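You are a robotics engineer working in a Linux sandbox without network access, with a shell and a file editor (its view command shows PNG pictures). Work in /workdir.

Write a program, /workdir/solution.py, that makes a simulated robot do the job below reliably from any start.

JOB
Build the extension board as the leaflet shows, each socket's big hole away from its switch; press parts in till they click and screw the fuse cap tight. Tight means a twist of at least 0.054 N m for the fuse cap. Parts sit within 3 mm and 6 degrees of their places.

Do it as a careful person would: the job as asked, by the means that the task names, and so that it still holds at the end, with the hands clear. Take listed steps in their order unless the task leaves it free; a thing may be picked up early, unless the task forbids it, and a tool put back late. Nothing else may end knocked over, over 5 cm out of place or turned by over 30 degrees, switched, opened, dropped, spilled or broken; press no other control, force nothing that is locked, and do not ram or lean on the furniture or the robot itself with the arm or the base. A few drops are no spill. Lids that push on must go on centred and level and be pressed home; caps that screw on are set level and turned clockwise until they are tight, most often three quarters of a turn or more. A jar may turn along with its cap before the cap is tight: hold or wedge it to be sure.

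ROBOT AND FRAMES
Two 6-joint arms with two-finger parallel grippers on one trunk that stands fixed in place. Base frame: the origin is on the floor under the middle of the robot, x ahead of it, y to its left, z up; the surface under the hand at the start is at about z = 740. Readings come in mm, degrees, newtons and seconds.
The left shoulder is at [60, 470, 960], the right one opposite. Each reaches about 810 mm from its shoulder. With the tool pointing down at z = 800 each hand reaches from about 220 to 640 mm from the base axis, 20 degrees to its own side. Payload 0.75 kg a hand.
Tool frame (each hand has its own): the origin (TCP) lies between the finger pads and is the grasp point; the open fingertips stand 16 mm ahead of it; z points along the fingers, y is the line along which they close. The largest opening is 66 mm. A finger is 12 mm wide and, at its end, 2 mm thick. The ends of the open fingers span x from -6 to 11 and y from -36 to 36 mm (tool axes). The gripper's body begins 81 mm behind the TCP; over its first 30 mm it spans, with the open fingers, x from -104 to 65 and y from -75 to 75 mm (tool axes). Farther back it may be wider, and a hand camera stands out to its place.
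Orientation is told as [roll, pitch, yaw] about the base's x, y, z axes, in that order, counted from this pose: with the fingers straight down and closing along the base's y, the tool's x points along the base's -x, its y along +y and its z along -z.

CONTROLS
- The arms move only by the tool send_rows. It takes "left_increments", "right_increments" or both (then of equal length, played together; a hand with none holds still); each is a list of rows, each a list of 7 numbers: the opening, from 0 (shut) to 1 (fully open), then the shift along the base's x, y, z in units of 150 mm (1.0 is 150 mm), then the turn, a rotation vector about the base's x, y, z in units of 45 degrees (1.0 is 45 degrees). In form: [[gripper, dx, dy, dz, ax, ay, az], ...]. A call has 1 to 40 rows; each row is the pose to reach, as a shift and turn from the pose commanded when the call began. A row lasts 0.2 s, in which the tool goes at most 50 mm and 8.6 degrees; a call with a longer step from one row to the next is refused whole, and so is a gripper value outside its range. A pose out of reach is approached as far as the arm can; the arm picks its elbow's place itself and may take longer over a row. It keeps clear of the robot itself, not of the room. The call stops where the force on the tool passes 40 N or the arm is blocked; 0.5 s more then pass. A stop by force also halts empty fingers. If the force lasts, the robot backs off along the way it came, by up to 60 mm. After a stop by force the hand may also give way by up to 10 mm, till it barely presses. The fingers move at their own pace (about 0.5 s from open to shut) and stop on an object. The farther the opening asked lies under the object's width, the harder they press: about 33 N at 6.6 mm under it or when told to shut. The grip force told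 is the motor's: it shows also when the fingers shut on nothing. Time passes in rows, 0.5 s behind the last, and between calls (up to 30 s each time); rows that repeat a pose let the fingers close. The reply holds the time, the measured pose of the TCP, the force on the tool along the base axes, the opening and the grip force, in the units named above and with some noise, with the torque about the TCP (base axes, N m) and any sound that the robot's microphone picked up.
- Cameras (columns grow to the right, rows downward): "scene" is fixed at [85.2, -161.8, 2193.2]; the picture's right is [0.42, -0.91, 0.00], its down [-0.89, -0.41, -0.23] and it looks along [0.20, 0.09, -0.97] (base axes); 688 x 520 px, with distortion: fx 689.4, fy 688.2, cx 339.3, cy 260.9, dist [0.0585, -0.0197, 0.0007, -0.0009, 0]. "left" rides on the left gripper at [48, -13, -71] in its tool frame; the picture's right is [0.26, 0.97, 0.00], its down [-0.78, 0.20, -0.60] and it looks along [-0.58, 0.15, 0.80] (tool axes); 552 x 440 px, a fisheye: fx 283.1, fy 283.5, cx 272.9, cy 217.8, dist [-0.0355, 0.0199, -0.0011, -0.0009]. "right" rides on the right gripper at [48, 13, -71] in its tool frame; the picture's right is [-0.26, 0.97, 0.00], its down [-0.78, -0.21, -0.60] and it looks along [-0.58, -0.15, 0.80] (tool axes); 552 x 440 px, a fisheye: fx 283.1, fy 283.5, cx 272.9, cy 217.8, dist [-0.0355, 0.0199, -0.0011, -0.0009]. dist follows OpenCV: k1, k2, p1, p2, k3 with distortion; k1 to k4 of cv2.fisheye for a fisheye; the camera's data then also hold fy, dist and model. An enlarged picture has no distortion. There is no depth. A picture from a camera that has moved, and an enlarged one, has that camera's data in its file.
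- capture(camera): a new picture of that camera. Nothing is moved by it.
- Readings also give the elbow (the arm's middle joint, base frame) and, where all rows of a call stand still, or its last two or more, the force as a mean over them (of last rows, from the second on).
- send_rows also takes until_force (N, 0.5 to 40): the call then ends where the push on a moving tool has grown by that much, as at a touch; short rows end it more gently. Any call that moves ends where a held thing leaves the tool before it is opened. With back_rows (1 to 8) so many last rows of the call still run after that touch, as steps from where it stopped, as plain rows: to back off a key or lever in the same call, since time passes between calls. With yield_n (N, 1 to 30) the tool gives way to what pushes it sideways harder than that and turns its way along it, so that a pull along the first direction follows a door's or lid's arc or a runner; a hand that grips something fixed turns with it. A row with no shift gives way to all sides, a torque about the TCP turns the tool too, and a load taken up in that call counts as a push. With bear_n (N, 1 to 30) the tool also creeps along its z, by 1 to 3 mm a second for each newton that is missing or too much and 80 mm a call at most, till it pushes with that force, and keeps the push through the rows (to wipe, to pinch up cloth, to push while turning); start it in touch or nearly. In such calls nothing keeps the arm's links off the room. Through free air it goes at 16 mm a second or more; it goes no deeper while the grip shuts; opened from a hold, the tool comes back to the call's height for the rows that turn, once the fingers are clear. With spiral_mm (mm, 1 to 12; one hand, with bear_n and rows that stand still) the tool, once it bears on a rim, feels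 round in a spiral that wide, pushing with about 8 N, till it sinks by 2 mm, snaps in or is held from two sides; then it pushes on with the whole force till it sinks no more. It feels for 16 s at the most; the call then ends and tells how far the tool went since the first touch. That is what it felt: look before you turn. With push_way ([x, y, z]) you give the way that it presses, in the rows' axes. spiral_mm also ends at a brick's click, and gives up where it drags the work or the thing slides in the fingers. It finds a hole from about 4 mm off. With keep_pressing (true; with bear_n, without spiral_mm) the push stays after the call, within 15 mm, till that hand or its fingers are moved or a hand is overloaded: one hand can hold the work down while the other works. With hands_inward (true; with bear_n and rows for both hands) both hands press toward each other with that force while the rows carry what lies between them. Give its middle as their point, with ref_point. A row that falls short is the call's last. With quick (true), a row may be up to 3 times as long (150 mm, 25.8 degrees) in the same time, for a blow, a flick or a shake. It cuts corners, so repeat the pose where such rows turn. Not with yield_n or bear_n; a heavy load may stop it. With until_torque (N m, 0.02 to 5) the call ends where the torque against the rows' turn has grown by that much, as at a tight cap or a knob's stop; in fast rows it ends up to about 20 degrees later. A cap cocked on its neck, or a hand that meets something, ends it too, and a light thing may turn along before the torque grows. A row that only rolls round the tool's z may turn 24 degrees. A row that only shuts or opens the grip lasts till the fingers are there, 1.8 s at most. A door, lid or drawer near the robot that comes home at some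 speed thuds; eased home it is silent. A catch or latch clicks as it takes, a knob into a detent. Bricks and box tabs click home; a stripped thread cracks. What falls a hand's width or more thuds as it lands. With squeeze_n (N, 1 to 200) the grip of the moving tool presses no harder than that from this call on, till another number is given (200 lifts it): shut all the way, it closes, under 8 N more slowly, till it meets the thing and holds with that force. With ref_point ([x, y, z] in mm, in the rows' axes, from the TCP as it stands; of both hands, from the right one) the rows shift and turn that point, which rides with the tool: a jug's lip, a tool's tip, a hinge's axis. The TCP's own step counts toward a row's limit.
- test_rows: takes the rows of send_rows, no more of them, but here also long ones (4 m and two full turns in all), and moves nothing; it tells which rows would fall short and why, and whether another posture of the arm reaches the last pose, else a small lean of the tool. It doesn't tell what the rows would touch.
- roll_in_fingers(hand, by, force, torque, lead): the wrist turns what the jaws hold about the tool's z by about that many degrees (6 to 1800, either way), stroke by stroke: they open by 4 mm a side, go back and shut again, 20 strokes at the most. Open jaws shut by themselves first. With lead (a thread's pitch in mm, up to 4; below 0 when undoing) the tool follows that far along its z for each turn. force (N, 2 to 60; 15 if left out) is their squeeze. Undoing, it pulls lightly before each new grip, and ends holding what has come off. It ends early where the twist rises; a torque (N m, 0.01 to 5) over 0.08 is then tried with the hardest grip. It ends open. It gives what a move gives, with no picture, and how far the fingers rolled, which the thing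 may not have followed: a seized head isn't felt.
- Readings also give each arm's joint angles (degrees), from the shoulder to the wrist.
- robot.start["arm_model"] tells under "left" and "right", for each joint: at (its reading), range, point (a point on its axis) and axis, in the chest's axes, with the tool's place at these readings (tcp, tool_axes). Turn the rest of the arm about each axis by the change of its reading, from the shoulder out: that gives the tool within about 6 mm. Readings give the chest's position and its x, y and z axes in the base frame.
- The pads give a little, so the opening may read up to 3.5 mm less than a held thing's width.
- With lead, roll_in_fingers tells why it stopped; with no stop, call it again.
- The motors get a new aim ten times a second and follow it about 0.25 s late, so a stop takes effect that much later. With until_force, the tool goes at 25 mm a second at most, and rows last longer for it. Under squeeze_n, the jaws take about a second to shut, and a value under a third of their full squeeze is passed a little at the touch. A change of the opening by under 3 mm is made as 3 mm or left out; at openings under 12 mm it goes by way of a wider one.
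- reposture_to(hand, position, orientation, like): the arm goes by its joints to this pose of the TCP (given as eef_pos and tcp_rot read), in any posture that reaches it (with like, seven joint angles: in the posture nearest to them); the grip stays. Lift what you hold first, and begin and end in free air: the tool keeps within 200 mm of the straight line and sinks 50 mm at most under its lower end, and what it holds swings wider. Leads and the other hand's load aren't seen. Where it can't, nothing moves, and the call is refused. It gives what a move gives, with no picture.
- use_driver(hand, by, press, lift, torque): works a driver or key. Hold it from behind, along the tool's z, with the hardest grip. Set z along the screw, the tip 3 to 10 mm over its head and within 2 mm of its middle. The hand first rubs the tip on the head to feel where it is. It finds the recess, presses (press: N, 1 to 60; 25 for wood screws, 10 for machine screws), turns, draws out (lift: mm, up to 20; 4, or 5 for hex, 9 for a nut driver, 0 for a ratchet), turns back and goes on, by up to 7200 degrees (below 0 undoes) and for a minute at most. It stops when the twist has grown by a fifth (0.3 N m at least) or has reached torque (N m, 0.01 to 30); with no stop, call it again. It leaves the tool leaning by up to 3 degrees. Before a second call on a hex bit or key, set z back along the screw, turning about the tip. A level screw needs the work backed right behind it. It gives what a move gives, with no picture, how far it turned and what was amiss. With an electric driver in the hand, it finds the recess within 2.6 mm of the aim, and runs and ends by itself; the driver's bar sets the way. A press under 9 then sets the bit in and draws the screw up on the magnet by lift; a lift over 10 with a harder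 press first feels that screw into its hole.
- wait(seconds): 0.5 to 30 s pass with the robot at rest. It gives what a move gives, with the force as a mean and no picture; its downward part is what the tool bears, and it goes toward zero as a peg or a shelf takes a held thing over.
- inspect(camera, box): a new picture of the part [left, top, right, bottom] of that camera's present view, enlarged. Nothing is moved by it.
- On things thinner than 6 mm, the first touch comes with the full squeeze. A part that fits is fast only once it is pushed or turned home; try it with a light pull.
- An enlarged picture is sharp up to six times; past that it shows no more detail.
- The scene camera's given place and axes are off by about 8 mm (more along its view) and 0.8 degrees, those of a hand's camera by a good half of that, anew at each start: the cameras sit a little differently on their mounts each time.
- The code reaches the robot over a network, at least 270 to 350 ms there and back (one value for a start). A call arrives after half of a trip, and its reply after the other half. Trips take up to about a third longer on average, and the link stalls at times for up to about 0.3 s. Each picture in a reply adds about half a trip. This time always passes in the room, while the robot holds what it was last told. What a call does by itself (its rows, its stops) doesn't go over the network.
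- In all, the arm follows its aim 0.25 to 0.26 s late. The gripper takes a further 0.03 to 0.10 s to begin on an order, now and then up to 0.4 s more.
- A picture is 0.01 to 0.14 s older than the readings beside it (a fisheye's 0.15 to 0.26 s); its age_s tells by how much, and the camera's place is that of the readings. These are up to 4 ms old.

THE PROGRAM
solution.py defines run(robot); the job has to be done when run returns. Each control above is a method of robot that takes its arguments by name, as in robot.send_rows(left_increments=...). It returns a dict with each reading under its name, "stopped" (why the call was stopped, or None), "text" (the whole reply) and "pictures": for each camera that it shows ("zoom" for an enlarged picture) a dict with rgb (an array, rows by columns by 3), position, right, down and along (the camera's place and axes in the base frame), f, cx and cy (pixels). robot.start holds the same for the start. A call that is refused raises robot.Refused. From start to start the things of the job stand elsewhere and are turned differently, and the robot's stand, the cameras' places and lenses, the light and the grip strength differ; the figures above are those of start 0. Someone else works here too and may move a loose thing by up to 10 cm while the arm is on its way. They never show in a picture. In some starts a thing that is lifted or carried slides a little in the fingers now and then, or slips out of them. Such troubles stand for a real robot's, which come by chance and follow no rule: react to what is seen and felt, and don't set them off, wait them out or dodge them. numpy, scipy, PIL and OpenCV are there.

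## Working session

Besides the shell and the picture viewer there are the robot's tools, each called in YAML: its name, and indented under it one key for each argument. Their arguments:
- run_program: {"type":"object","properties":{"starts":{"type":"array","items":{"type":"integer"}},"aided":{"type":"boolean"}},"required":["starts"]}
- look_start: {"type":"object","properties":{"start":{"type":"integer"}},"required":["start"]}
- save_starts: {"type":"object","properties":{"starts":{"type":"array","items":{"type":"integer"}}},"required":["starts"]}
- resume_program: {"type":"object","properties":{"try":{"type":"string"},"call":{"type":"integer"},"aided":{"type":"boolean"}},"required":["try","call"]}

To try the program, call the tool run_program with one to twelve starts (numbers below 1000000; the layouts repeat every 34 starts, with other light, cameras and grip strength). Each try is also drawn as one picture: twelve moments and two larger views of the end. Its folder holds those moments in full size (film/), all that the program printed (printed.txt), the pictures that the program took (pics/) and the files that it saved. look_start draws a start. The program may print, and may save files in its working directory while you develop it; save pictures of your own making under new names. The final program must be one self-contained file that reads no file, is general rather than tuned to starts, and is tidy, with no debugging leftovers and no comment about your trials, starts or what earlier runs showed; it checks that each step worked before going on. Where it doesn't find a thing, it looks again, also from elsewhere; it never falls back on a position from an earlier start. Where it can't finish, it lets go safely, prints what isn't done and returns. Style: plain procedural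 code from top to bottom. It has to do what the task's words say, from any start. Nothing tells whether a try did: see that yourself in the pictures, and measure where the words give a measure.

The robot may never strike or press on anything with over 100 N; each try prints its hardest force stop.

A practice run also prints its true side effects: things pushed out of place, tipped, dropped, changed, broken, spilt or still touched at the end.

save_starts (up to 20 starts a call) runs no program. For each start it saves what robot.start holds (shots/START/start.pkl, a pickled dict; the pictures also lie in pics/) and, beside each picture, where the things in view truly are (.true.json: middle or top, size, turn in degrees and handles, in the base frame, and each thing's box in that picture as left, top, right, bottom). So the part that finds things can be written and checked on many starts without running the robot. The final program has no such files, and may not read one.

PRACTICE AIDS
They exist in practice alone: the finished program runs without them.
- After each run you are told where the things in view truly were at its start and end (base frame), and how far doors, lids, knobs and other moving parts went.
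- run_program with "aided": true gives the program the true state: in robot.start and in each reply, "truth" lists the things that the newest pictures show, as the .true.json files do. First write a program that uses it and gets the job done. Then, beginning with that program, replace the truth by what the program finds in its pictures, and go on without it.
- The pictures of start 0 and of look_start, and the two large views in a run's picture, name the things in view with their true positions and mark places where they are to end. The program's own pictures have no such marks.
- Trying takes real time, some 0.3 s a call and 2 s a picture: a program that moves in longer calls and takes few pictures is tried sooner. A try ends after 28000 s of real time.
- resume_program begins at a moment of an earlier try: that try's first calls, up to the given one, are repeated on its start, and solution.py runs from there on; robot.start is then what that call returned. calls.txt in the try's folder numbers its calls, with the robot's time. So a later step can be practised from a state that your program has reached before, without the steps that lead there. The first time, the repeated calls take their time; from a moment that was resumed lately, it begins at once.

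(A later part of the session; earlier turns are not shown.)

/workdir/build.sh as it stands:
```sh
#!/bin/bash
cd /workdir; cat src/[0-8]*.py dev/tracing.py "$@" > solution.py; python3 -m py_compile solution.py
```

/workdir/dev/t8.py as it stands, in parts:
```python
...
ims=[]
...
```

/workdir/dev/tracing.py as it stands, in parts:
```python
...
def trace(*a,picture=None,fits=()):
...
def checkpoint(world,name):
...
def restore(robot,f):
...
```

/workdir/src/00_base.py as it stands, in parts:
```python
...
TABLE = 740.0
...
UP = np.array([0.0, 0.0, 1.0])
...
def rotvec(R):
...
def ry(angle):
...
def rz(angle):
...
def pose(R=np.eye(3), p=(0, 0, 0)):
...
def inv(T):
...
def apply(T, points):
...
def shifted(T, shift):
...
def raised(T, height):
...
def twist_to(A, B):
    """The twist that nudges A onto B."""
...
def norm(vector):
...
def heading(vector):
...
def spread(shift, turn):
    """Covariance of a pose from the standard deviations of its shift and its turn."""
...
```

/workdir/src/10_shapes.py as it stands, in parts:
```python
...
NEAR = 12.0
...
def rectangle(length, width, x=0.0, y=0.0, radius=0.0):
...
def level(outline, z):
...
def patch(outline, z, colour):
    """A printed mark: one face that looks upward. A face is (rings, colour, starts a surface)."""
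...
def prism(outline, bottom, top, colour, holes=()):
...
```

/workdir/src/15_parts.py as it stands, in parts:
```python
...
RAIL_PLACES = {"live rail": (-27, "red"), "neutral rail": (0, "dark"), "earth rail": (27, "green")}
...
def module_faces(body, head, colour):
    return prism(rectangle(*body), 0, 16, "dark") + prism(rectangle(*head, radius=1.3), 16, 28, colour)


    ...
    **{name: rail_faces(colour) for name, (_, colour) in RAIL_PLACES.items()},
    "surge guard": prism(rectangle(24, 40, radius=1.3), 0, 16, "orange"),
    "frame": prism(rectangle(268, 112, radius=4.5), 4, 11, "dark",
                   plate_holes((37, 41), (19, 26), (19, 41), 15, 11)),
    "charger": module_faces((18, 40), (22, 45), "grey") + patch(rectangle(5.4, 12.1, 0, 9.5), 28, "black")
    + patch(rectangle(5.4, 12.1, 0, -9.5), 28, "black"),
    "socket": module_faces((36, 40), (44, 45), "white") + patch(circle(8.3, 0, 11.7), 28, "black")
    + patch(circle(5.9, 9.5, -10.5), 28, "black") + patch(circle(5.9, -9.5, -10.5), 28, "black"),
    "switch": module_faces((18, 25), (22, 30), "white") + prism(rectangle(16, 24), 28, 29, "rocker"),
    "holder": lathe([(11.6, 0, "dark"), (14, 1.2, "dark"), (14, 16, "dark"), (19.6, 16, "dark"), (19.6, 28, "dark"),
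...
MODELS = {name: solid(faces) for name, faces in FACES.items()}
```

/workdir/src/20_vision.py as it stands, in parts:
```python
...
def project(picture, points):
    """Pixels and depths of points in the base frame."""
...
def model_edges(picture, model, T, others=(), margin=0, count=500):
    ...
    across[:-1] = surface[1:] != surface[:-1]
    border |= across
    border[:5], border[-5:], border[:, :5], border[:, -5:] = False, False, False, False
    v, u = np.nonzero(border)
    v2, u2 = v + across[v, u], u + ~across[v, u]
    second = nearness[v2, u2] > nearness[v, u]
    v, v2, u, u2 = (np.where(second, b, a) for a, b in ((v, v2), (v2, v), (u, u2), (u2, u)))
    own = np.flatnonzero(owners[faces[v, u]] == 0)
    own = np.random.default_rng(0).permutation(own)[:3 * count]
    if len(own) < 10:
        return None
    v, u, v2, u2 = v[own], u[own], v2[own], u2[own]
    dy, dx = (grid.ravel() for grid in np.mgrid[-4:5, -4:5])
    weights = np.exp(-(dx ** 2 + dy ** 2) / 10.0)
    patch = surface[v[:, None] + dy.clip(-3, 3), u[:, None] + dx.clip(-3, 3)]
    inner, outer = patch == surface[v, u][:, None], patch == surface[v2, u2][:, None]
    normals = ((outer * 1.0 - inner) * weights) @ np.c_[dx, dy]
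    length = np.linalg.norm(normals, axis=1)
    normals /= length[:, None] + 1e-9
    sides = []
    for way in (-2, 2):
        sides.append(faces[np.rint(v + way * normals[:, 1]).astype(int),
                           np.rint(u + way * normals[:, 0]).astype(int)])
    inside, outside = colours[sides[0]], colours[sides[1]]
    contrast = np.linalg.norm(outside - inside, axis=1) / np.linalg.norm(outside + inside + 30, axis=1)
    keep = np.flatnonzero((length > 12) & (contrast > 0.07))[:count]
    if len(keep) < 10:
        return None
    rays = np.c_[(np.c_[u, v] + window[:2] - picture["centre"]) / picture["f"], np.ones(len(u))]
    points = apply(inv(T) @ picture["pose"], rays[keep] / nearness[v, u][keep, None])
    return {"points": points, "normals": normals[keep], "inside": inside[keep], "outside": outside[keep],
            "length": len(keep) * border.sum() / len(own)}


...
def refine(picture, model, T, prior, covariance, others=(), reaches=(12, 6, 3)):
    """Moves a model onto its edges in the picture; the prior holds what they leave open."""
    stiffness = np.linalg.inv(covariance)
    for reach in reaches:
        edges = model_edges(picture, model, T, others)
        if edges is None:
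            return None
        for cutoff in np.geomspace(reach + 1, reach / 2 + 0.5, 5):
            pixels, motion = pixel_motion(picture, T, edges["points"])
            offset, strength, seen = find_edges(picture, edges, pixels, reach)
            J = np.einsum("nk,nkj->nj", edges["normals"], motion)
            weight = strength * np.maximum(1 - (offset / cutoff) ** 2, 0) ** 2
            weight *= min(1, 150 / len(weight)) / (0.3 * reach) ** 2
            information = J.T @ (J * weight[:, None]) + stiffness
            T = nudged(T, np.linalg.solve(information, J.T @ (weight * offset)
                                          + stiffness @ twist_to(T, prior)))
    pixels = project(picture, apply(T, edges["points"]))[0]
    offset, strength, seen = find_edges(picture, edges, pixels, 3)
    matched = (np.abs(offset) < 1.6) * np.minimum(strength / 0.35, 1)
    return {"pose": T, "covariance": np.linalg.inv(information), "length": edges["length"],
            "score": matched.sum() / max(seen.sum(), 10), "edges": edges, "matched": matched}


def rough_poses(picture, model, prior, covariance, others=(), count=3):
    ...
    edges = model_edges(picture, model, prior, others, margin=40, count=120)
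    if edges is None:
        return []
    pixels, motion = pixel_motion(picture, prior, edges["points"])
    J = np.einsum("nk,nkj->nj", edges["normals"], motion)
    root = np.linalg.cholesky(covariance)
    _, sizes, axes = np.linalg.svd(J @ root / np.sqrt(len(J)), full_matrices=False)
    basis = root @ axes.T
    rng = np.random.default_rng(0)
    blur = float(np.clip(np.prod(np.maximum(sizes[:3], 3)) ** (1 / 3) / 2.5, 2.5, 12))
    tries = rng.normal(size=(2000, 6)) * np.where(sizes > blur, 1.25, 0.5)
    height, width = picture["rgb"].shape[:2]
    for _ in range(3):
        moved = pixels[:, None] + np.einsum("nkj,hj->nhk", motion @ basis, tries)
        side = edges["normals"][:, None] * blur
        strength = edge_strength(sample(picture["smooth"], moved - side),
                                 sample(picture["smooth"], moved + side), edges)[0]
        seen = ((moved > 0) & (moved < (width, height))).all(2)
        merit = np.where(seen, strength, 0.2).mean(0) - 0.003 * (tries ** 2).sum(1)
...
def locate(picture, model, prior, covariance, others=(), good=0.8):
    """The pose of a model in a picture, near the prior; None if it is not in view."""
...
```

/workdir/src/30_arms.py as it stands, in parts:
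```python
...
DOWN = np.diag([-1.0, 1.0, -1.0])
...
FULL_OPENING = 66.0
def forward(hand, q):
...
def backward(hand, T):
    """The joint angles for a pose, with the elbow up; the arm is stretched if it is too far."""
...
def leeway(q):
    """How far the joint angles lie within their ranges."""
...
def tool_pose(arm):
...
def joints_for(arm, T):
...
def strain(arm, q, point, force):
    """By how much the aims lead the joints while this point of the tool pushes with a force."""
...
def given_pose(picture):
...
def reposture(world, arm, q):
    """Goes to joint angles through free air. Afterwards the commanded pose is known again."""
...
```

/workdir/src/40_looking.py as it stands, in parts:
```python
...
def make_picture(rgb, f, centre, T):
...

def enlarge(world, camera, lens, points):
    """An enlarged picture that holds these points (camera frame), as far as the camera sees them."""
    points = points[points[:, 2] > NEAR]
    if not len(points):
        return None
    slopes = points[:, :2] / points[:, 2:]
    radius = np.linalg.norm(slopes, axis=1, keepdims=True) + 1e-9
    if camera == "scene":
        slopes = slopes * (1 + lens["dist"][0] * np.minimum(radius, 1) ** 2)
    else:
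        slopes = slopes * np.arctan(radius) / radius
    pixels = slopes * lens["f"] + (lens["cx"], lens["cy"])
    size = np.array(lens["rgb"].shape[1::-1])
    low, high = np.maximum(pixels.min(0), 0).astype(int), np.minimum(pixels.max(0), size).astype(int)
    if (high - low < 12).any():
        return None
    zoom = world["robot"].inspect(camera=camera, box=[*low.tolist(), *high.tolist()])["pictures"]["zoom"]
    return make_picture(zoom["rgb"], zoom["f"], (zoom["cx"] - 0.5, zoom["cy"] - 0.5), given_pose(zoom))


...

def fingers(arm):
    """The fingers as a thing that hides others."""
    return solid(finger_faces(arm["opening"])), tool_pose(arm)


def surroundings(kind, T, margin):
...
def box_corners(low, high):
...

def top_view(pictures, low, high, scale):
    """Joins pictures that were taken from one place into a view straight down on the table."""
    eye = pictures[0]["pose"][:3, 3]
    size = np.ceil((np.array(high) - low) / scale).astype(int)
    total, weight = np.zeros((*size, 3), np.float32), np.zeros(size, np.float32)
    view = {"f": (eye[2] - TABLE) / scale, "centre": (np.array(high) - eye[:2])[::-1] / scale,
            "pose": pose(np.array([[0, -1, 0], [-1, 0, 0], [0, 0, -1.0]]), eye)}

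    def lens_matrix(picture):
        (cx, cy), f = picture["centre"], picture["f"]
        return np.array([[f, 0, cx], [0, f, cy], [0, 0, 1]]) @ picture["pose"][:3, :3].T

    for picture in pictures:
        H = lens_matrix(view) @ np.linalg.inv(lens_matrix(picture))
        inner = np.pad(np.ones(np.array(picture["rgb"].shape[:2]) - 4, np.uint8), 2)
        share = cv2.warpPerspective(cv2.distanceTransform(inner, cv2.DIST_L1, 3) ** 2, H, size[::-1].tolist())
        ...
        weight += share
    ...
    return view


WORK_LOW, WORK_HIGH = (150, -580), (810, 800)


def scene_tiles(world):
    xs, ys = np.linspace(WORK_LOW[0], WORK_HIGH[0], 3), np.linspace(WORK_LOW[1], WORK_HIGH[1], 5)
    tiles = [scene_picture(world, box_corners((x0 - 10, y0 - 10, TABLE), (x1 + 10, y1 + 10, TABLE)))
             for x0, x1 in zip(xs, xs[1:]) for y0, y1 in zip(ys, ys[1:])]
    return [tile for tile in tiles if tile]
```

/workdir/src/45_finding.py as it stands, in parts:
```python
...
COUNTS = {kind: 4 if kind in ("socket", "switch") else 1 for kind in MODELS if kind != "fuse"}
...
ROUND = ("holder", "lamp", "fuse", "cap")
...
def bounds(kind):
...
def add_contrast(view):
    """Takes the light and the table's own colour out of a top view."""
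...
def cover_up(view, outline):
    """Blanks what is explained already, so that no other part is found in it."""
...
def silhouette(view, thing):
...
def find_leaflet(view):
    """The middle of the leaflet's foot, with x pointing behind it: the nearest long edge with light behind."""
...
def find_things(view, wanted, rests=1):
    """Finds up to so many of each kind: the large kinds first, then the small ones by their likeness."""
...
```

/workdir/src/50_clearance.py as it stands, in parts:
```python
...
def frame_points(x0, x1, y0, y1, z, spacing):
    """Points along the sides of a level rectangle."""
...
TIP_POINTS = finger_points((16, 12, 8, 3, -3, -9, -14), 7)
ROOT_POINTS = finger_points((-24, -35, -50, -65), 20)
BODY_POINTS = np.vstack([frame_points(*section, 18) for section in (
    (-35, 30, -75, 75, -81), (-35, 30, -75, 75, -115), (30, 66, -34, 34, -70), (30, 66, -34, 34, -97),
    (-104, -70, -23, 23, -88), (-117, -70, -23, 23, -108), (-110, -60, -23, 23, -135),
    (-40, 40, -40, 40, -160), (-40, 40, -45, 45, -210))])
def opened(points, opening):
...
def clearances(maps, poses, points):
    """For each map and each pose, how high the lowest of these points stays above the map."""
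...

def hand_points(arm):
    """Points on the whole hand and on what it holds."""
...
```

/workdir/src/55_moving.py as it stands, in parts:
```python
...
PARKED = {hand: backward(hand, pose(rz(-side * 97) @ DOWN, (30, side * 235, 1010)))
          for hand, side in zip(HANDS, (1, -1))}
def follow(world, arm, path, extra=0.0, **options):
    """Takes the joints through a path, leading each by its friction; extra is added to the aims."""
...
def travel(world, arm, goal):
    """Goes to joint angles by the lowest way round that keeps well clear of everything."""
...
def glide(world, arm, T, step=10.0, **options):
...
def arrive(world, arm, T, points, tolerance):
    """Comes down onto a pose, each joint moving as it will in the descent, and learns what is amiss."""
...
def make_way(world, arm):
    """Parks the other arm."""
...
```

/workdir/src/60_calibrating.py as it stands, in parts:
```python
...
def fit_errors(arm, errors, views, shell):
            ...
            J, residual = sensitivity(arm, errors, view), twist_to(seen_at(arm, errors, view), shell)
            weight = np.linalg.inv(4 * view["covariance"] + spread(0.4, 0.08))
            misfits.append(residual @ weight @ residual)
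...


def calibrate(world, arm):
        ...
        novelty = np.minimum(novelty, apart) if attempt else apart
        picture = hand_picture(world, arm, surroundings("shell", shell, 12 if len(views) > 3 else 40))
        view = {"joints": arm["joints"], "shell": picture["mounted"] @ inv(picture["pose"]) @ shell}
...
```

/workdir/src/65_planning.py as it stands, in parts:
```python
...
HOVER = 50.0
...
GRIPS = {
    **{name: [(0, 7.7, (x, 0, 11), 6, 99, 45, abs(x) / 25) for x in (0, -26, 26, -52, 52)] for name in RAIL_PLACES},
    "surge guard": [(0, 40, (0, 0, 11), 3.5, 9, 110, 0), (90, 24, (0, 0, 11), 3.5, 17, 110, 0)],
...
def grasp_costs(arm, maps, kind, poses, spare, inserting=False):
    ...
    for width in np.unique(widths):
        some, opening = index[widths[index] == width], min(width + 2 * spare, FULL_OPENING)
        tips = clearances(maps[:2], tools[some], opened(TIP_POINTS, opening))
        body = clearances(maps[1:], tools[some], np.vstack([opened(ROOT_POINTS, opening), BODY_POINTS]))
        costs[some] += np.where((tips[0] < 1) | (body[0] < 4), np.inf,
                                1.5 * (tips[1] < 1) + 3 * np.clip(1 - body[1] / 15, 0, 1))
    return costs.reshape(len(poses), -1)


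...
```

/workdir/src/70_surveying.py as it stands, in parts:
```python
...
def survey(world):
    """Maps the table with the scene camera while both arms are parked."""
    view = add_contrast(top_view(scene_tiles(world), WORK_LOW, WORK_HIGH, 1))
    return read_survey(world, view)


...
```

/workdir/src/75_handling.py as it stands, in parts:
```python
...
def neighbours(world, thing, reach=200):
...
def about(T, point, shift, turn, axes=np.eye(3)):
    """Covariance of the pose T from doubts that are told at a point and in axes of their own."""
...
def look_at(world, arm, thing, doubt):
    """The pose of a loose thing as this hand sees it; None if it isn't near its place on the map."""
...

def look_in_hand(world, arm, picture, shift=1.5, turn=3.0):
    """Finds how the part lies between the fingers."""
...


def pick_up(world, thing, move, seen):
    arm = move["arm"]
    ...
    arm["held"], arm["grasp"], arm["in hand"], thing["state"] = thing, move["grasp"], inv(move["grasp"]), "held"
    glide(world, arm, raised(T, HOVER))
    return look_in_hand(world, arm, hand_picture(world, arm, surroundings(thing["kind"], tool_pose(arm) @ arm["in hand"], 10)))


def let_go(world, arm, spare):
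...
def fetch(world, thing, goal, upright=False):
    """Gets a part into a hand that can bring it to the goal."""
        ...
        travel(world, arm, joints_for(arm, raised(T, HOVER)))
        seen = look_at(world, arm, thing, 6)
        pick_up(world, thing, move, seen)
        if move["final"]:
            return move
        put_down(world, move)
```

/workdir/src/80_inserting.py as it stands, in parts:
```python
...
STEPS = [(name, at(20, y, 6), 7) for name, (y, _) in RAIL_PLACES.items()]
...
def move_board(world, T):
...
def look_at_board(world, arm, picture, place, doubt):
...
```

View /workdir/v/a.png

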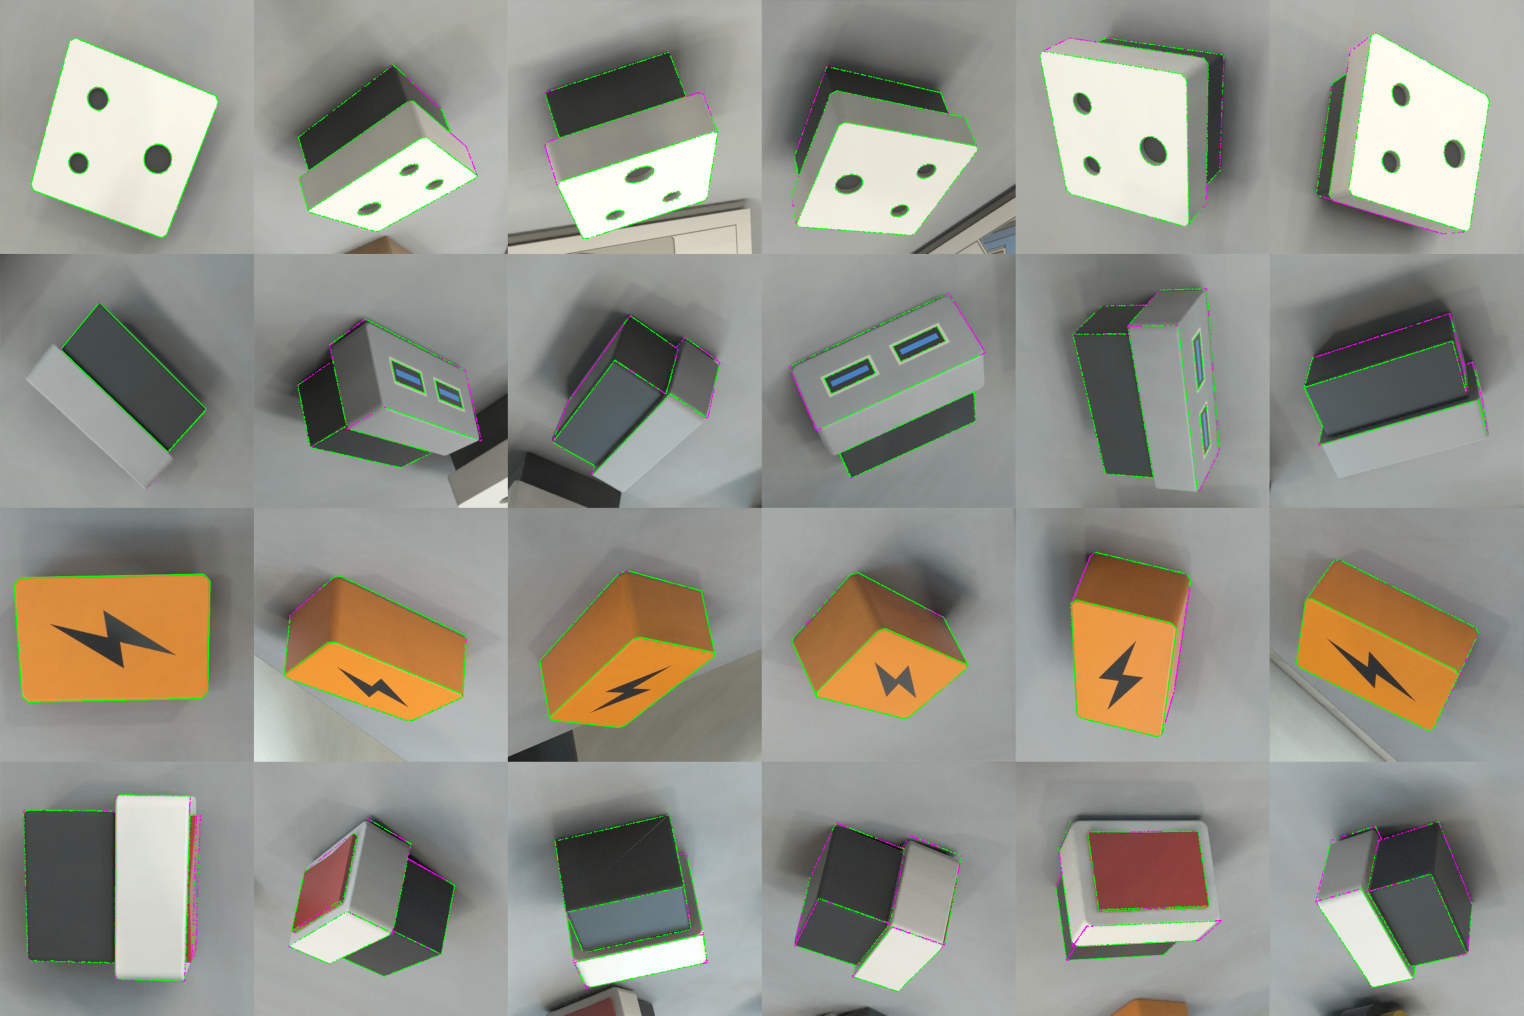

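```bash
cd /workdir; python3 - <<'EOF'
f='src/15_parts.py';s=open(f).read()
s=s.replace('''    return prism(rectangle(*body), 0, 16, "dark") + prism(rectangle(*head, radius=1.3), 16, 28, colour)''','''    """The edges are slightly rounded, so the boxes are drawn a trifle smaller than they are."""
    return (prism(rectangle(*np.subtract(body, 0.4)), 0.1, 16, "dark")
            + prism(rectangle(*np.subtract(head, 0.2), radius=1.1), 16, 27.9, colour))


def charger_faces():
    faces = module_faces((18, 40), (22, 45), "grey")
    for y in (9.5, -9.5):
        faces += patch(rectangle(7, 13.6, 0, y), 27.9, "white") + patch(rectangle(5.4, 12, 0, y), 28, "black")
    return faces''')
s=s.replace('''module_faces((18, 40), (22, 45), "grey") + patch(rectangle(5.4, 12.1, 0, 9.5), 28, "black")
    + patch(rectangle(5.4, 12.1, 0, -9.5), 28, "black"),''','charger_faces(),')
s=s.replace('11.7), 28, "black")','11.7), 27.9, "black")').replace('-10.5), 28, "black")','-10.5), 27.9, "black")')
s=s.replace('prism(rectangle(16, 24), 28, 29, "rocker")','prism(rectangle(15.8, 23.8), 27.9, 28.9, "rocker")')
s=s.replace('prism(rectangle(24, 40, radius=1.3), 0, 16, "orange")','prism(rectangle(23.8, 39.8, radius=1.2), 0.1, 15.9, "orange")')
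open(f,'w').write(s)

f='src/20_vision.py';s=open(f).read()
s=s.replace('''    own = np.random.default_rng(0).permutation(own)[:3 * count]
''','''    rng = np.random.default_rng(0)
    own = rng.permutation(own)[:4 * count]
''')
s=s.replace('''    keep = np.flatnonzero((length > 12) & (contrast > 0.07))[:count]
    if len(keep) < 10:
        return None
''','''    keep = np.flatnonzero((length > 12) & (contrast > 0.07))
    if len(keep) < 10:
        return None
    direction = (heading(normals[keep]) // 20 % 9).astype(int)
    keep = keep[np.argsort(rng.random(len(keep)) * np.bincount(direction)[direction] ** 0.6)[:count]]
''')
s=s.replace('''"outside": outside[keep],
            "length": len(keep) * border.sum() / len(own)}''','''"outside": outside[keep]}''')
s=s.replace('''            weight *= min(1, 150 / len(weight)) / (0.3 * reach) ** 2
''','''            weight *= min(1, 60 / len(weight)) / ((0.2 * reach) ** 2 + 0.01 * (J[:, :3] ** 2).sum(1))
''')
s=s.replace('''    matched = (np.abs(offset) < 1.6) * np.minimum(strength / 0.35, 1)
    return {"pose": T, "covariance": np.linalg.inv(information), "length": edges["length"],
''','''    matched = (np.abs(offset) < np.hypot(1.4, 0.18 * picture["f"] / depth)) * np.minimum(strength / 0.35, 1)
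    return {"pose": T, "covariance": np.linalg.inv(information),
''').replace('''    pixels = project(picture, apply(T, edges["points"]))[0]
    offset, strength''','''    pixels, depth = project(picture, apply(T, edges["points"]))
    offset, strength''')
open(f,'w').write(s)

f='src/60_calibrating.py';s=open(f).read()
s=s.replace('4 * view["covariance"]','2 * view["covariance"]').replace('''12 if len(views) > 3 else 40))''','''12 if len(views) > 3 else 40), 1000)''');open(f,'w').write(s)

f='src/40_looking.py';s=open(f).read()
a=s.index('def enlarge');b=s.index('def fingers')
s=s[:a]+'''def enlarge(world, camera, lens, points, largest):
    """Enlarged pictures that hold these points (camera frame), each of so many pixels' width at most."""
    points = points[points[:, 2] > NEAR]
    if not len(points):
        return []
    slopes = points[:, :2] / points[:, 2:]
    radius = np.linalg.norm(slopes, axis=1, keepdims=True) + 1e-9
    if camera == "scene":
        slopes = slopes * (1 + lens["dist"][0] * np.minimum(radius, 1) ** 2)
    else:
        slopes = slopes * np.arctan(radius) / radius
    pixels = slopes * lens["f"] + (lens["cx"], lens["cy"])
    size = np.array(lens["rgb"].shape[1::-1])
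    low, high = np.maximum(pixels.min(0), 0), np.minimum(pixels.max(0), size)
    if (high - low < 12).any():
        return []
    xs, ys = (np.linspace(a, b - 12, int((b - a) / largest) + 2).astype(int).tolist() for a, b in zip(low, high))
    zooms = [world["robot"].inspect(camera=camera, box=[x0, y0, x1 + 12, y1 + 12])["pictures"]["zoom"]
             for x0, x1 in zip(xs, xs[1:]) for y0, y1 in zip(ys, ys[1:])]
    return [make_picture(zoom["rgb"], zoom["f"], (zoom["cx"] - 0.5, zoom["cy"] - 0.5), given_pose(zoom))
            for zoom in zooms]


def lens_matrix(picture):
    (cx, cy), f = picture["centre"], picture["f"]
    return np.array([[f, 0, cx], [0, f, cy], [0, 0, 1]]) @ picture["pose"][:3, :3].T


def joined(pictures, view, size):
    """Pictures that were taken from one place, as another view from there of this width and height."""
    total, weight = np.zeros((*size[::-1], 3), np.float32), np.zeros(size[::-1], np.float32)
    for picture in pictures:
        H = lens_matrix(view) @ np.linalg.inv(lens_matrix(picture))
        inner = np.pad(np.ones(np.array(picture["rgb"].shape[:2]) - 4, np.uint8), 2)
        share = cv2.warpPerspective(cv2.distanceTransform(inner, cv2.DIST_L1, 3) ** 2, H, size.tolist())
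        total += cv2.warpPerspective(picture["rgb"], H, size.tolist()) * share[..., None]
        weight += share
    view = make_picture((total / (weight[..., None] + 1e-6)).astype(np.uint8), view["f"], view["centre"], view["pose"])
    return {**view, "covered": weight > 0.5}


def panorama(pictures):
    axes = Rotation.from_matrix([picture["pose"][:3, :3] for picture in pictures]).mean().as_matrix()
    rays = np.vstack([np.linalg.solve(lens_matrix(picture) @ axes, np.c_[
        picture["centre"] + [(1, 0), (-1, 0), (0, 1), (0, -1)] * picture["centre"], np.ones(4)].T).T
                      for picture in pictures])
    slopes = np.clip(rays[:, :2] / rays[:, 2:], -1.3, 1.3)
    f = min(pictures[0]["f"], 1000 / np.ptp(slopes, axis=0).max())
    view = {"f": f, "centre": -slopes.min(0) * f, "pose": pose(axes, pictures[-1]["pose"][:3, 3])}
    return joined(pictures, view, (np.ptp(slopes, axis=0) * f).astype(int))


def hand_picture(world, arm, points, largest=330):
    pictures = enlarge(world, arm["hand"], arm["lens"], apply(inv(tool_pose(arm) @ arm["camera"]), points), largest)
    if not pictures:
        return None
    picture = panorama(pictures) if len(pictures) > 1 else pictures[0]
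    read = forward(arm["hand"], arm["joints"])
    creep = picture["pose"][:3, 3] - apply(read, arm["camera"][:3, 3])
    arm["joints"] = backward(arm["hand"], shifted(read, creep))
    picture["mounted"] = inv(forward(arm["hand"], arm["joints"])) @ picture["pose"]
    picture["pose"] = tool_pose(arm) @ arm["lens error"] @ picture["mounted"]
    return picture


'''+s[b:]
a=s.index('def top_view');b=s.index('WORK_LOW, WORK_HIGH =')
s=s[:a]+'''def top_view(pictures, low, high):
    """Joins pictures that were taken from one place into a view straight down, a pixel to a mm of table."""
    eye = pictures[0]["pose"][:3, 3]
    view = {"f": eye[2] - TABLE, "centre": (np.array(high) - eye[:2])[::-1],
            "pose": pose(np.array([[0, -1, 0], [-1, 0, 0], [0, 0, -1.0]]), eye)}
    return joined(pictures, view, np.subtract(high, low).astype(int)[::-1])


'''+s[b:]
a=s.index('def scene_tiles')
s=s[:a]+'''def scene_tiles(world):
    lens, tiles = world["robot"].start["pictures"]["scene"], []
    xs, ys = np.linspace(WORK_LOW[0], WORK_HIGH[0], 3), np.linspace(WORK_LOW[1], WORK_HIGH[1], 5)
    for x0, x1 in zip(xs, xs[1:]):
        for y0, y1 in zip(ys, ys[1:]):
            corners = box_corners((x0 - 10, y0 - 10, TABLE), (x1 + 10, y1 + 10, TABLE))
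            tiles += enlarge(world, "scene", lens, apply(inv(given_pose(lens)), corners), 1000)
    return tiles


'''
open(f,'w').write(s)
f='src/70_surveying.py';s=open(f).read();s=s.replace('WORK_HIGH, 1))','WORK_HIGH))');open(f,'w').write(s)
EOF
grep -n "top_view\|scene_picture" src/*.py dev/t8.py
cat > dev/e18.py <<'EOF'
import re
def run(robot):
    world=restore(robot,'/workdir/runs/013_start0/ck_cal.pkl');make_way(world,world['arms']['left']);arm=world['arms']['left'];out=[]
    for y in (250,60):
      for yaw in (0,90,180,-90):
        T=pose(rz(yaw)@DOWN,(380,y,900));q=backward('left',T)
        if leeway(q)<0: T=pose(rz(yaw-25)@DOWN,(380,y,900));q=backward('left',T)
        reposture(world,arm,q)
        for tilt in (0,20,-20):
          s=''
          for z in (750,775,800,830):
            P=[pose(ry(tilt)@T[:3,:3],(x,y,z)) for x in np.arange(345,149,-5)]
            rows=[[1,*(twist_to(T,A)/np.repeat((150,45),3)).tolist()] for A in P]
            t=robot.test_rows(left_increments=rows)['text']
            m=re.search(r'row (\d+): ([^;)]*)',t)
            s+=' z%d:'%z+('%d %s'%(350-5*int(m[1]),m[2][-12:]) if m else 'ok')
          print(y,yaw,tilt,s)
    print(t);print(arm['offsets'],arm['foot'])
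EOF
./build.sh dev/e18.py
```

```text
src/40_looking.py:87:def top_view(pictures, low, high):
src/70_surveying.py:5:    view = add_contrast(top_view(scene_tiles(world), WORK_LOW, WORK_HIGH))
dev/t8.py:5:    v=add_contrast(top_view(pickle.load(open(d+'/tiles.pkl','rb')),WORK_LOW,WORK_HIGH,1))
```

resume_program:
  try: "013_start0"
  call: 62

```text
start 0: the program ran to its end; ended at 263 s after 105 calls; force stops 0; side effects: none; picture: runs/023_start0/film.png
truly, at the start (base frame, mm): board shell middle [438.0, 24.0, 757.0], turned -91.0 degrees; earth rail middle [377.0, 322.0, 748.0], turned -67.0 degrees; neutral rail middle [305.0, 364.0, 748.0], turned 87.0 degrees; live rail middle [247.0, 272.0, 748.0], turned 89.0 degrees; surge guard middle [242.0, -253.0, 748.0], turned 26.0 degrees; grid frame middle [564.0, 444.0, 746.0], turned -69.0 degrees; socket module middle [594.0, 174.0, 754.0], turned 115.0 degrees; switch module middle [458.0, -195.0, 751.0], turned 3.0 degrees; socket module middle [311.0, 103.0, 754.0], turned -75.0 degrees; switch module middle [285.0, -402.0, 751.0], turned 12.0 degrees; socket module middle [333.0, 35.0, 754.0], turned 176.0 degrees; switch module middle [342.0, -306.0, 751.0], turned 134.0 degrees; socket module middle [325.0, -158.0, 754.0], turned 103.0 degrees; switch module middle [387.0, -382.0, 751.0], turned -23.0 degrees; charging module middle [303.0, -91.0, 751.0], turned -168.0 degrees; pilot lamp middle [556.0, 267.0, 747.0], turned 33.0 degrees
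truly, at the end (base frame, mm): board shell middle [438.0, 24.0, 757.0], turned -91.0 degrees; earth rail middle [377.0, 322.0, 748.0], turned -67.0 degrees; neutral rail middle [305.0, 364.0, 748.0], turned 87.0 degrees; live rail middle [247.0, 272.0, 748.0], turned 89.0 degrees; cartridge fuse middle [596.0, -76.0, 760.0], turned -77.0 degrees; surge guard middle [242.0, -253.0, 748.0], turned 26.0 degrees; grid frame middle [564.0, 444.0, 746.0], turned -69.0 degrees; socket module middle [594.0, 174.0, 754.0], turned 115.0 degrees; switch module middle [458.0, -195.0, 751.0], turned 3.0 degrees; socket module middle [311.0, 103.0, 754.0], turned -75.0 degrees; switch module middle [285.0, -402.0, 751.0], turned 12.0 degrees; socket module middle [333.0, 35.0, 754.0], turned 176.0 degrees; switch module middle [342.0, -306.0, 751.0], turned 134.0 degrees; socket module middle [325.0, -158.0, 754.0], turned 103.0 degrees; switch module middle [387.0, -382.0, 751.0], turned -23.0 degrees; charging module middle [303.0, -91.0, 751.0], turned -168.0 degrees
bot's body z830:190 robot's body
250 90 0  z750:250 robot's body z775:235 robot's body z800:230 robot's body z830:215 robot's body
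250 90 20  z750:215 robot's body z775:215 robot's body z800:215 robot's body z830:210 robot's body
250 90 -20  z750:345 the shoulder z775:325 the shoulder z800:290 the shoulder z830:255 the shoulder
250 180 0  z750:210 robot's body z775:200 robot's body z800:195 robot's body z830:180 robot's body
250 180 20  z750:180 robot's body z775:180 robot's body z800:180 robot's body z830:180 robot's body
250 180 -20  z750:320 robot's body z775:310 robot's body z800:210 robot's body z830:185 robot's body
250 -90 0  z750:250 robot's body z775:235 robot's body z800:230 robot's body z830:215 robot's body
250 -90 20  z750:215 robot's body z775:215 robot's body z800:215 robot's body z830:210 robot's body
250 -90 -20  z750:275 robot's body z775:275 robot's body z800:250 robot's body z830:230 robot's body
60 0 0  z750:240 robot's body z775:200 robot's body z800:190 robot's body z830:185 robot's body
60 0 20  z750:200 robot's body z775:185 robot's body z800:185 robot's body z830:185 robot's body
60 0 -20  z750:260 robot's body z775:260 robot's body z800:215 robot's body z830:190 robot's body
60 90 0  z750:250 robot's body z775:235 robot's body z800:230 robot's body z830:215 robot's body
60 90 20  z750:215 robot's body z775:215 robot's body z800:215 robot's body z830:210 robot's body
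60 90 -20  z750:310 the shoulder z775:295 the shoulder z800:280 the shoulder z830:265 the shoulder
60 180 0  z750:210 robot's body z775:200 robot's body z800:195 robot's body z830:180 robot's body
60 180 20  z750:180 robot's body z775:180 robot's body z800:180 robot's body z830:180 robot's body
60 180 -20  z750:320 robot's body z775:310 robot's body z800:210 robot's body z830:185 robot's body
60 -90 0  z750:250 robot's body z775:235 robot's body z800:230 robot's body z830:215 robot's body
60 -90 20  z750:215 robot's body z775:215 robot's body z800:215 robot's body z830:210 robot's body
60 -90 -20  z750:275 robot's body z775:275 robot's body z800:250 robot's body z830:230 robot's body
left hand would fall short: row 24, 25, 26, 27, 28, 29, 30, 31, 32, 33, 34, 35, 36, 37, 38, 39, 40 (row 24: the arm would meet the robot's body; short by 6.0 mm and 0.0 degrees; no clear posture reaches the last pose from here)
[-1.27 -0.13  0.09  4.93  1.86  1.53] [[  1.     0.     0.     8.61]
 [  0.     1.    -0.01 -11.48]
 [ -0.     0.01   1.    -2.49]
 [  0.     0.     0.     1.  ]]
```

```bash
cd /workdir; python3 - <<'EOF'
f='src/50_clearance.py';s=open(f).read()
s=s.replace('''def hand_points(arm):''','''def near_stand(arm, q, points):
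    """True where the robot, by its own reckoning, would not let these points come so near to its stand."""
    X = apply(forward(arm["hand"], q), points)
    return ((X[..., 0] < 183) & (X[..., 2] < 840)).any(-1)


def hand_points(arm):''');open(f,'w').write(s)
f='src/65_planning.py';s=open(f).read()
s=s.replace('''        some, opening = index[widths[index] == width], min(width + 2 * spare, FULL_OPENING)
        tips = clearances(maps[:2], tools[some], opened(TIP_POINTS, opening))
        body = clearances(maps[1:], tools[some], np.vstack([opened(ROOT_POINTS, opening), BODY_POINTS]))
''','''        some, opening = index[widths[index] == width], min(width + 2 * spare, FULL_OPENING)
        points = np.vstack([opened(ROOT_POINTS, opening), BODY_POINTS])
        tips = clearances(maps[:2], tools[some], opened(TIP_POINTS, opening))
        body = clearances(maps[1:], tools[some], points)
        close = tools[some, 0, 3] < 360
        costs[some[close][near_stand(arm, q[widths[index] == width][close], points)]] = np.inf
''')
s=s.replace('''{name: [(0, 7.7, (x, 0, 11), 6, 99, 45, abs(x) / 25) for x in (0, -26, 26, -52, 52)] for name in RAIL_PLACES},''','''{name: [(0, 7.7, (x, 0, z), 6, 99, 45, abs(x) / 25 + (z > 11) * 2) for x in (0, -26, 26, -52, 52) for z in (11, 16)]
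       for name in RAIL_PLACES},''')
open(f,'w').write(s)
f='src/75_handling.py';s=open(f).read()
a=s.index('def look_in_hand');b=s.index('def pick_up')
s=s[:a]+'''def held_pose(arm):
    return tool_pose(arm) @ arm["in hand"]


def look_in_hand(world, arm, picture):
    """Finds how the part lies between the fingers: as it was taken, or else after a slide."""
    thing, tool = arm["held"], tool_pose(arm)
    T, fits = tool @ inv(arm["grasp"]), []
    for shift, swing, handicap in ((1.5, 1, 0), (4, 6, 0.06)):
        covariance = about(T, apply(tool, (2, 0, 11)), (shift, 0.6, shift), (0.7, swing, 0.7), tool[:3, :3])
        fit = locate(picture, MODELS[thing["kind"]], T, covariance, [fingers(arm)], good=0.9)
        if fit:
            fits.append({**fit, "score": fit["score"] - handicap})
    fit = max(fits, key=lambda fit: fit["score"], default=None)
    trace("in hand", thing["kind"], [round(fit["score"], 2) for fit in fits], fit and twist_to(inv(arm["grasp"]), inv(tool) @ fit["pose"]), picture=picture, fits=[fit])
    if fit and fit["score"] > 0.5:
        arm["in hand"] = inv(tool) @ fit["pose"]
        return True
    return False


'''+s[b:]
s=s.replace('''    glide(world, arm, raised(T, HOVER))
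    return look_in_hand(world, arm, hand_picture(world, arm, surroundings(thing["kind"], tool_pose(arm) @ arm["in hand"], 10)))''','''    glide(world, arm, raised(T, HOVER))
    return look_in_hand(world, arm, hand_picture(world, arm, surroundings(thing["kind"], held_pose(arm), 8)))''')
s=s.replace('''        seen = look_at(world, arm, thing, 6)
''','''        seen = look_at(world, arm, thing, 6)
        if seen is None:
            remap(world)
            thing = [t for t in world["things"] if t["kind"] == thing["kind"] and t["state"] == "loose"][0]
            continue
''')
open(f,'w').write(s)
f='src/70_surveying.py';s=open(f).read()
s+='''def remap(world):
    for arm in world["arms"].values():
        travel(world, arm, PARKED[arm["hand"]])
    view = add_contrast(top_view(scene_tiles(world), WORK_LOW, WORK_HIGH))
    kept = [thing for thing in world["things"] if thing is world["board"] or thing["state"] != "loose"]
    cover_up(view, silhouette(view, world["board"]))
    find_leaflet(view)
    wanted = {kind: count - sum(thing["kind"] == kind for thing in kept) for kind, count in COUNTS.items()}
    world["things"] = kept + find_things(view, {kind: count for kind, count in wanted.items() if count})
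    trace("remap", [(t["kind"], t["pose"][:2, 3].round()) for t in world["things"]])


''';open(f,'w').write(s)
EOF
cat > dev/ins.py <<'EOF'
def line_up(world,arm,place,guide):
    kind=arm['held']['kind'];lo,hi=bounds(kind)
    rim=apply(world['board']['pose']@place,frame_points(lo[0]-25,hi[0]+25,lo[1]-25,hi[1]+25,guide,30))
    pic=hand_picture(world,arm,np.vstack([surroundings(kind,held_pose(arm),6),rim]))
    look_in_hand(world,arm,pic);B=look_at_board(world,arm,pic,place,2)
    if B is not None: move_board(world,B)
    return world['board']['pose']@place@inv(arm['in hand'])
def off(world,arm,place): 
    P=inv(world['board']['pose']@place)@held_pose(arm);return np.r_[P[:3,3],rotvec(P[:3,:3])]
def peck(world,arm,T,place,guide,depth=5):
    kind=arm['held']['kind'];lo,hi=bounds(kind)
    pts=level(rectangle(*(hi-lo)[:2]),0) if kind not in ROUND else np.zeros((1,3))
    c=world['robot'].calls
    ok=arrive(world,arm,raised(T,guide+3),apply(arm['in hand'],pts),.5 if hi[0]<50 else .7);a=off(world,arm,place)
    follow(world,arm,[joints_for(arm,raised(T,guide-d)) for d in np.linspace(0,depth,3)]);b=off(world,arm,place)
    trace('peck',ok,world['robot'].calls-c,a,'->',b,arm['force'])
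    return b[2]<guide-depth/2
def press(world,arm,T,place,forces):
    for F in forces:
        e=strain(arm,arm['target'],apply(T,(2,0,12)),-UP*F)
        r=follow(world,arm,[arm['target']]*2,extra=e);trace(F,off(world,arm,place),arm['force'])
        if 'click' in r['text'] or r['stopped']: break
def insert(world,move,place,guide,forces=(3,6,10,15,20,25)):
    arm=move['arm'];thing=arm['held'];kind=thing['kind']
    place=inv(world['board']['pose'])@move['to']
    travel(world,arm,joints_for(arm,raised(move['to']@move['grasp'],HOVER)))
    T=line_up(world,arm,place,guide)
    glide(world,arm,raised(T,guide+6))
    checkpoint(world,'above%d'%world['step'])
    for k in range(5):
        T=line_up(world,arm,place,guide)
        if peck(world,arm,T,place,guide): break
    glide(world,arm,raised(T,-1),3);trace('down',off(world,arm,place),arm['force'])
    press(world,arm,T,place,forces)
    follow(world,arm,[arm['target']]*2);trace(0,off(world,arm,place),arm['force'])
    let_go(world,arm,2.5);glide(world,arm,raised(T,HOVER))
    B=world['board']['pose']
    pic=hand_picture(world,arm,surroundings(kind,B@place,25))
    thing.update(state='seated',place=place,pose=B@place)
    B=look_at_board(world,arm,pic,place,2)
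    if B is not None: move_board(world,B)
    f=locate(pic,MODELS[kind],thing['pose'],spread(1.5,1),[fingers(arm),*neighbours(world,thing)])
    P=inv(thing['pose'])@f['pose'];trace('check',round(f['score'],2),P[:3,3],rotvec(P[:3,:3]),picture=pic,fits=[f])
def go(world,first,last):
    for world['step'] in range(first,last):
        kind,place,guide=STEPS[world['step']]
        thing=[t for t in world['things'] if t['kind']==kind and t['state']=='loose'][0]
        print('=====',world['step'],kind)
        move=fetch(world,thing,world['board']['pose']@place)
        insert(world,move,place,guide,*([(4,)] if 'rail' in kind else []))
        checkpoint(world,'done%d'%world['step'])
EOF
cat > dev/e12.py <<'EOF'
def run(robot):
    world=restore(robot,'/workdir/runs/013_start0/ck_cal.pkl')
    go(world,0,5)
EOF
./build.sh dev/ins.py dev/e12.py
```

```text
(no output)
```

resume_program:
  try: "013_start0"
  call: 62

```text
start 0: the program ran to its end; ended at 699 s after 267 calls; force stops 0; side effects: none; picture: runs/024_start0/film.png
truly, at the start (base frame, mm): board shell middle [438.0, 24.0, 757.0], turned -91.0 degrees; earth rail middle [377.0, 322.0, 748.0], turned -67.0 degrees; neutral rail middle [305.0, 364.0, 748.0], turned 87.0 degrees; live rail middle [247.0, 272.0, 748.0], turned 89.0 degrees; surge guard middle [242.0, -253.0, 748.0], turned 26.0 degrees; grid frame middle [564.0, 444.0, 746.0], turned -69.0 degrees; socket module middle [594.0, 174.0, 754.0], turned 115.0 degrees; switch module middle [458.0, -195.0, 751.0], turned 3.0 degrees; socket module middle [311.0, 103.0, 754.0], turned -75.0 degrees; switch module middle [285.0, -402.0, 751.0], turned 12.0 degrees; socket module middle [333.0, 35.0, 754.0], turned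 176.0 degrees; switch module middle [342.0, -306.0, 751.0], turned 134.0 degrees; socket module middle [325.0, -158.0, 754.0], turned 103.0 degrees; switch module middle [387.0, -382.0, 751.0], turned -23.0 degrees; charging module middle [303.0, -91.0, 751.0], turned -168.0 degrees; pilot lamp middle [556.0, 267.0, 747.0], turned 33.0 degrees
truly, at the end (base frame, mm): board shell middle [434.0, 29.0, 757.0], turned -90.0 degrees; earth rail middle [458.0, 6.0, 758.0], turned 88.0 degrees; neutral rail middle [434.0, 9.0, 754.0], turned -90.0 degrees; live rail middle [407.0, 9.0, 754.0], turned -90.0 degrees; cartridge fuse middle [596.0, -76.0, 760.0], turned -77.0 degrees; surge guard middle [434.0, 137.0, 755.0], turned 89.0 degrees; grid frame middle [372.0, 69.0, 777.0], turned -90.0 degrees; socket module middle [594.0, 174.0, 754.0], turned 115.0 degrees; switch module middle [458.0, -195.0, 751.0], turned 3.0 degrees; socket module middle [311.0, 103.0, 754.0], turned -75.0 degrees; switch module middle [285.0, -402.0, 751.0], turned 12.0 degrees; socket module middle [333.0, 35.0, 754.0], turned 176.0 degrees; switch module middle [342.0, -306.0, 751.0], turned 134.0 degrees; socket module middle [325.0, -158.0, 754.0], turned 103.0 degrees; switch module middle [387.0, -382.0, 751.0], turned -23.0 degrees; charging module middle [303.0, -91.0, 751.0], turned -168.0 degrees
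 1.47 -0.72] #61
CHECKPOINT done3 254
===== 4 frame
[254] plan frame left True 1.0 [437.88  13.89 770.26] tilts [0, 0] 
[260] look frame [(0.69)] [ 5.63  8.81  0.6  -0.15  0.1   0.34] #62
[263] at grasp [-0.21 -1.66  0.87 -0.32 -0.01 -0.14] [ 0.2 -0.6  2.8] 
[264] shut 11.0 20.5 [-0.51 -1.39  0.27 -0.28 -0.11 -0.05] [ 2.5 -0.3  5.7] 
[269] in hand frame [(0.17), (0.12)] [ 3.01 -1.22  1.52  0.45 -1.82 -0.22] #63
[274] in hand frame [(0.22), (0.13)] [ 2.6  -1.75  0.45  0.08 -0.48 -0.92] #64
[274] board 0.61 [-1.07  0.6  -3.89  1.04 -0.03 -0.98] #65
CHECKPOINT above4 275
[279] in hand frame [(0.33), (0.23)] [ 2.44 -2.24  1.12 -1.3   0.26 -1.13] #66
[279] board 0.62 [-0.27 -1.48  0.11  0.07 -0.28 -0.19] #67
[284] peck True 5 [-0.75 -0.46  7.14 -0.1   0.07 -0.02] -> [ 1.4   1.12  6.29  0.3  -0.42 -0.15] [-0.1  0.6 12. ] 
[288] in hand frame [(0.32), (0.26)] [-0.72 -1.89 -1.31 -0.35  1.44 -1.06] #68
[288] board 0.51 [ 0.38  1.81  1.01  0.16 -0.03  0.34] #69
[294] peck True 6 [-0.44  0.32  6.39  0.39 -0.   -0.07] -> [-0.21  0.34  5.92  0.49  0.   -0.17] [-5.3  7.7  9. ] 
[298] in hand frame [(0.32), (0.26)] [ 1.95 -1.52 -1.79 -0.67  0.84 -1.41] #70
[298] board 0.55 [-0.07 -1.79  0.26  0.34 -0.19 -0.04] #71
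[301] peck True 3 [-0.16 -0.02  6.24  0.04  0.05  0.15] -> [ 1.11  1.29  5.62  0.45 -0.24  0.13] [ 0.5  1.  10.8] 
[305] in hand frame [(0.35), (0.17)] [ 2.39 -1.57 -0.92 -0.4   1.78 -0.75] #72
[305] board 0.55 [ 0.03 -0.24  0.07  0.26  0.23  0.05] #73
[308] peck True 3 [-0.81  0.11  6.77  0.06  0.21 -0.03] -> [ 0.21  0.65  5.22  0.35 -0.08 -0.27] [-1.9  4.3  9.4] 
[312] in hand frame [(0.32), (0.11)] [-0.81 -1.78 -1.74 -0.51  1.84 -1.29] #74
[312] board 0.56 [-0.02 -0.02  0.06  0.06 -0.28 -0.06] #75
[315] peck True 3 [-0.2  -0.26  7.76 -0.01  0.05 -0.08] -> [ 0.26  0.37  5.11  0.18 -0.05 -0.11] [-0.7  3.1 10.9] 
[316] down [ 0.26  0.37  5.11  0.18 -0.05 -0.11] [-2.2  1.9 10.5] 
[317] 3 [ 0.72  0.79  4.73  0.29 -0.15 -0.12] [ 1.6 -0.2 12.8] 
[318] 6 [ 0.65  1.06  3.32  0.38 -0.35 -0.05] [-1.2  2.9 12.7] 
[319] 10 [ 0.85  1.17  3.22  0.39 -0.35 -0.05] [ 0.   2.2 18.3] 
[320] 15 [ 0.85  1.08  3.02  0.39 -0.36  0.05] [-2.7  4.  22.1] 
[321] 20 [ 0.95  1.18  2.93  0.39 -0.36  0.05] [ 0.6  0.4 26.6] 
[322] 25 [ 1.48  1.23  2.4   0.3  -0.46  0.14] [ 8.7 -8.3 37.1] 
[323] 0 [ 1.04  1.09  2.93  0.4  -0.36  0.15] [-2.2  3.8  8.7] 
[329] board 0.33 [ 0.11  1.94  0.51  0.1  -0.11 -0.12] #76
[329] check 0.24 [-2.92 -1.29 -1.94] [-0.33  1.15 -0.05] #77
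CHECKPOINT done4 329
```

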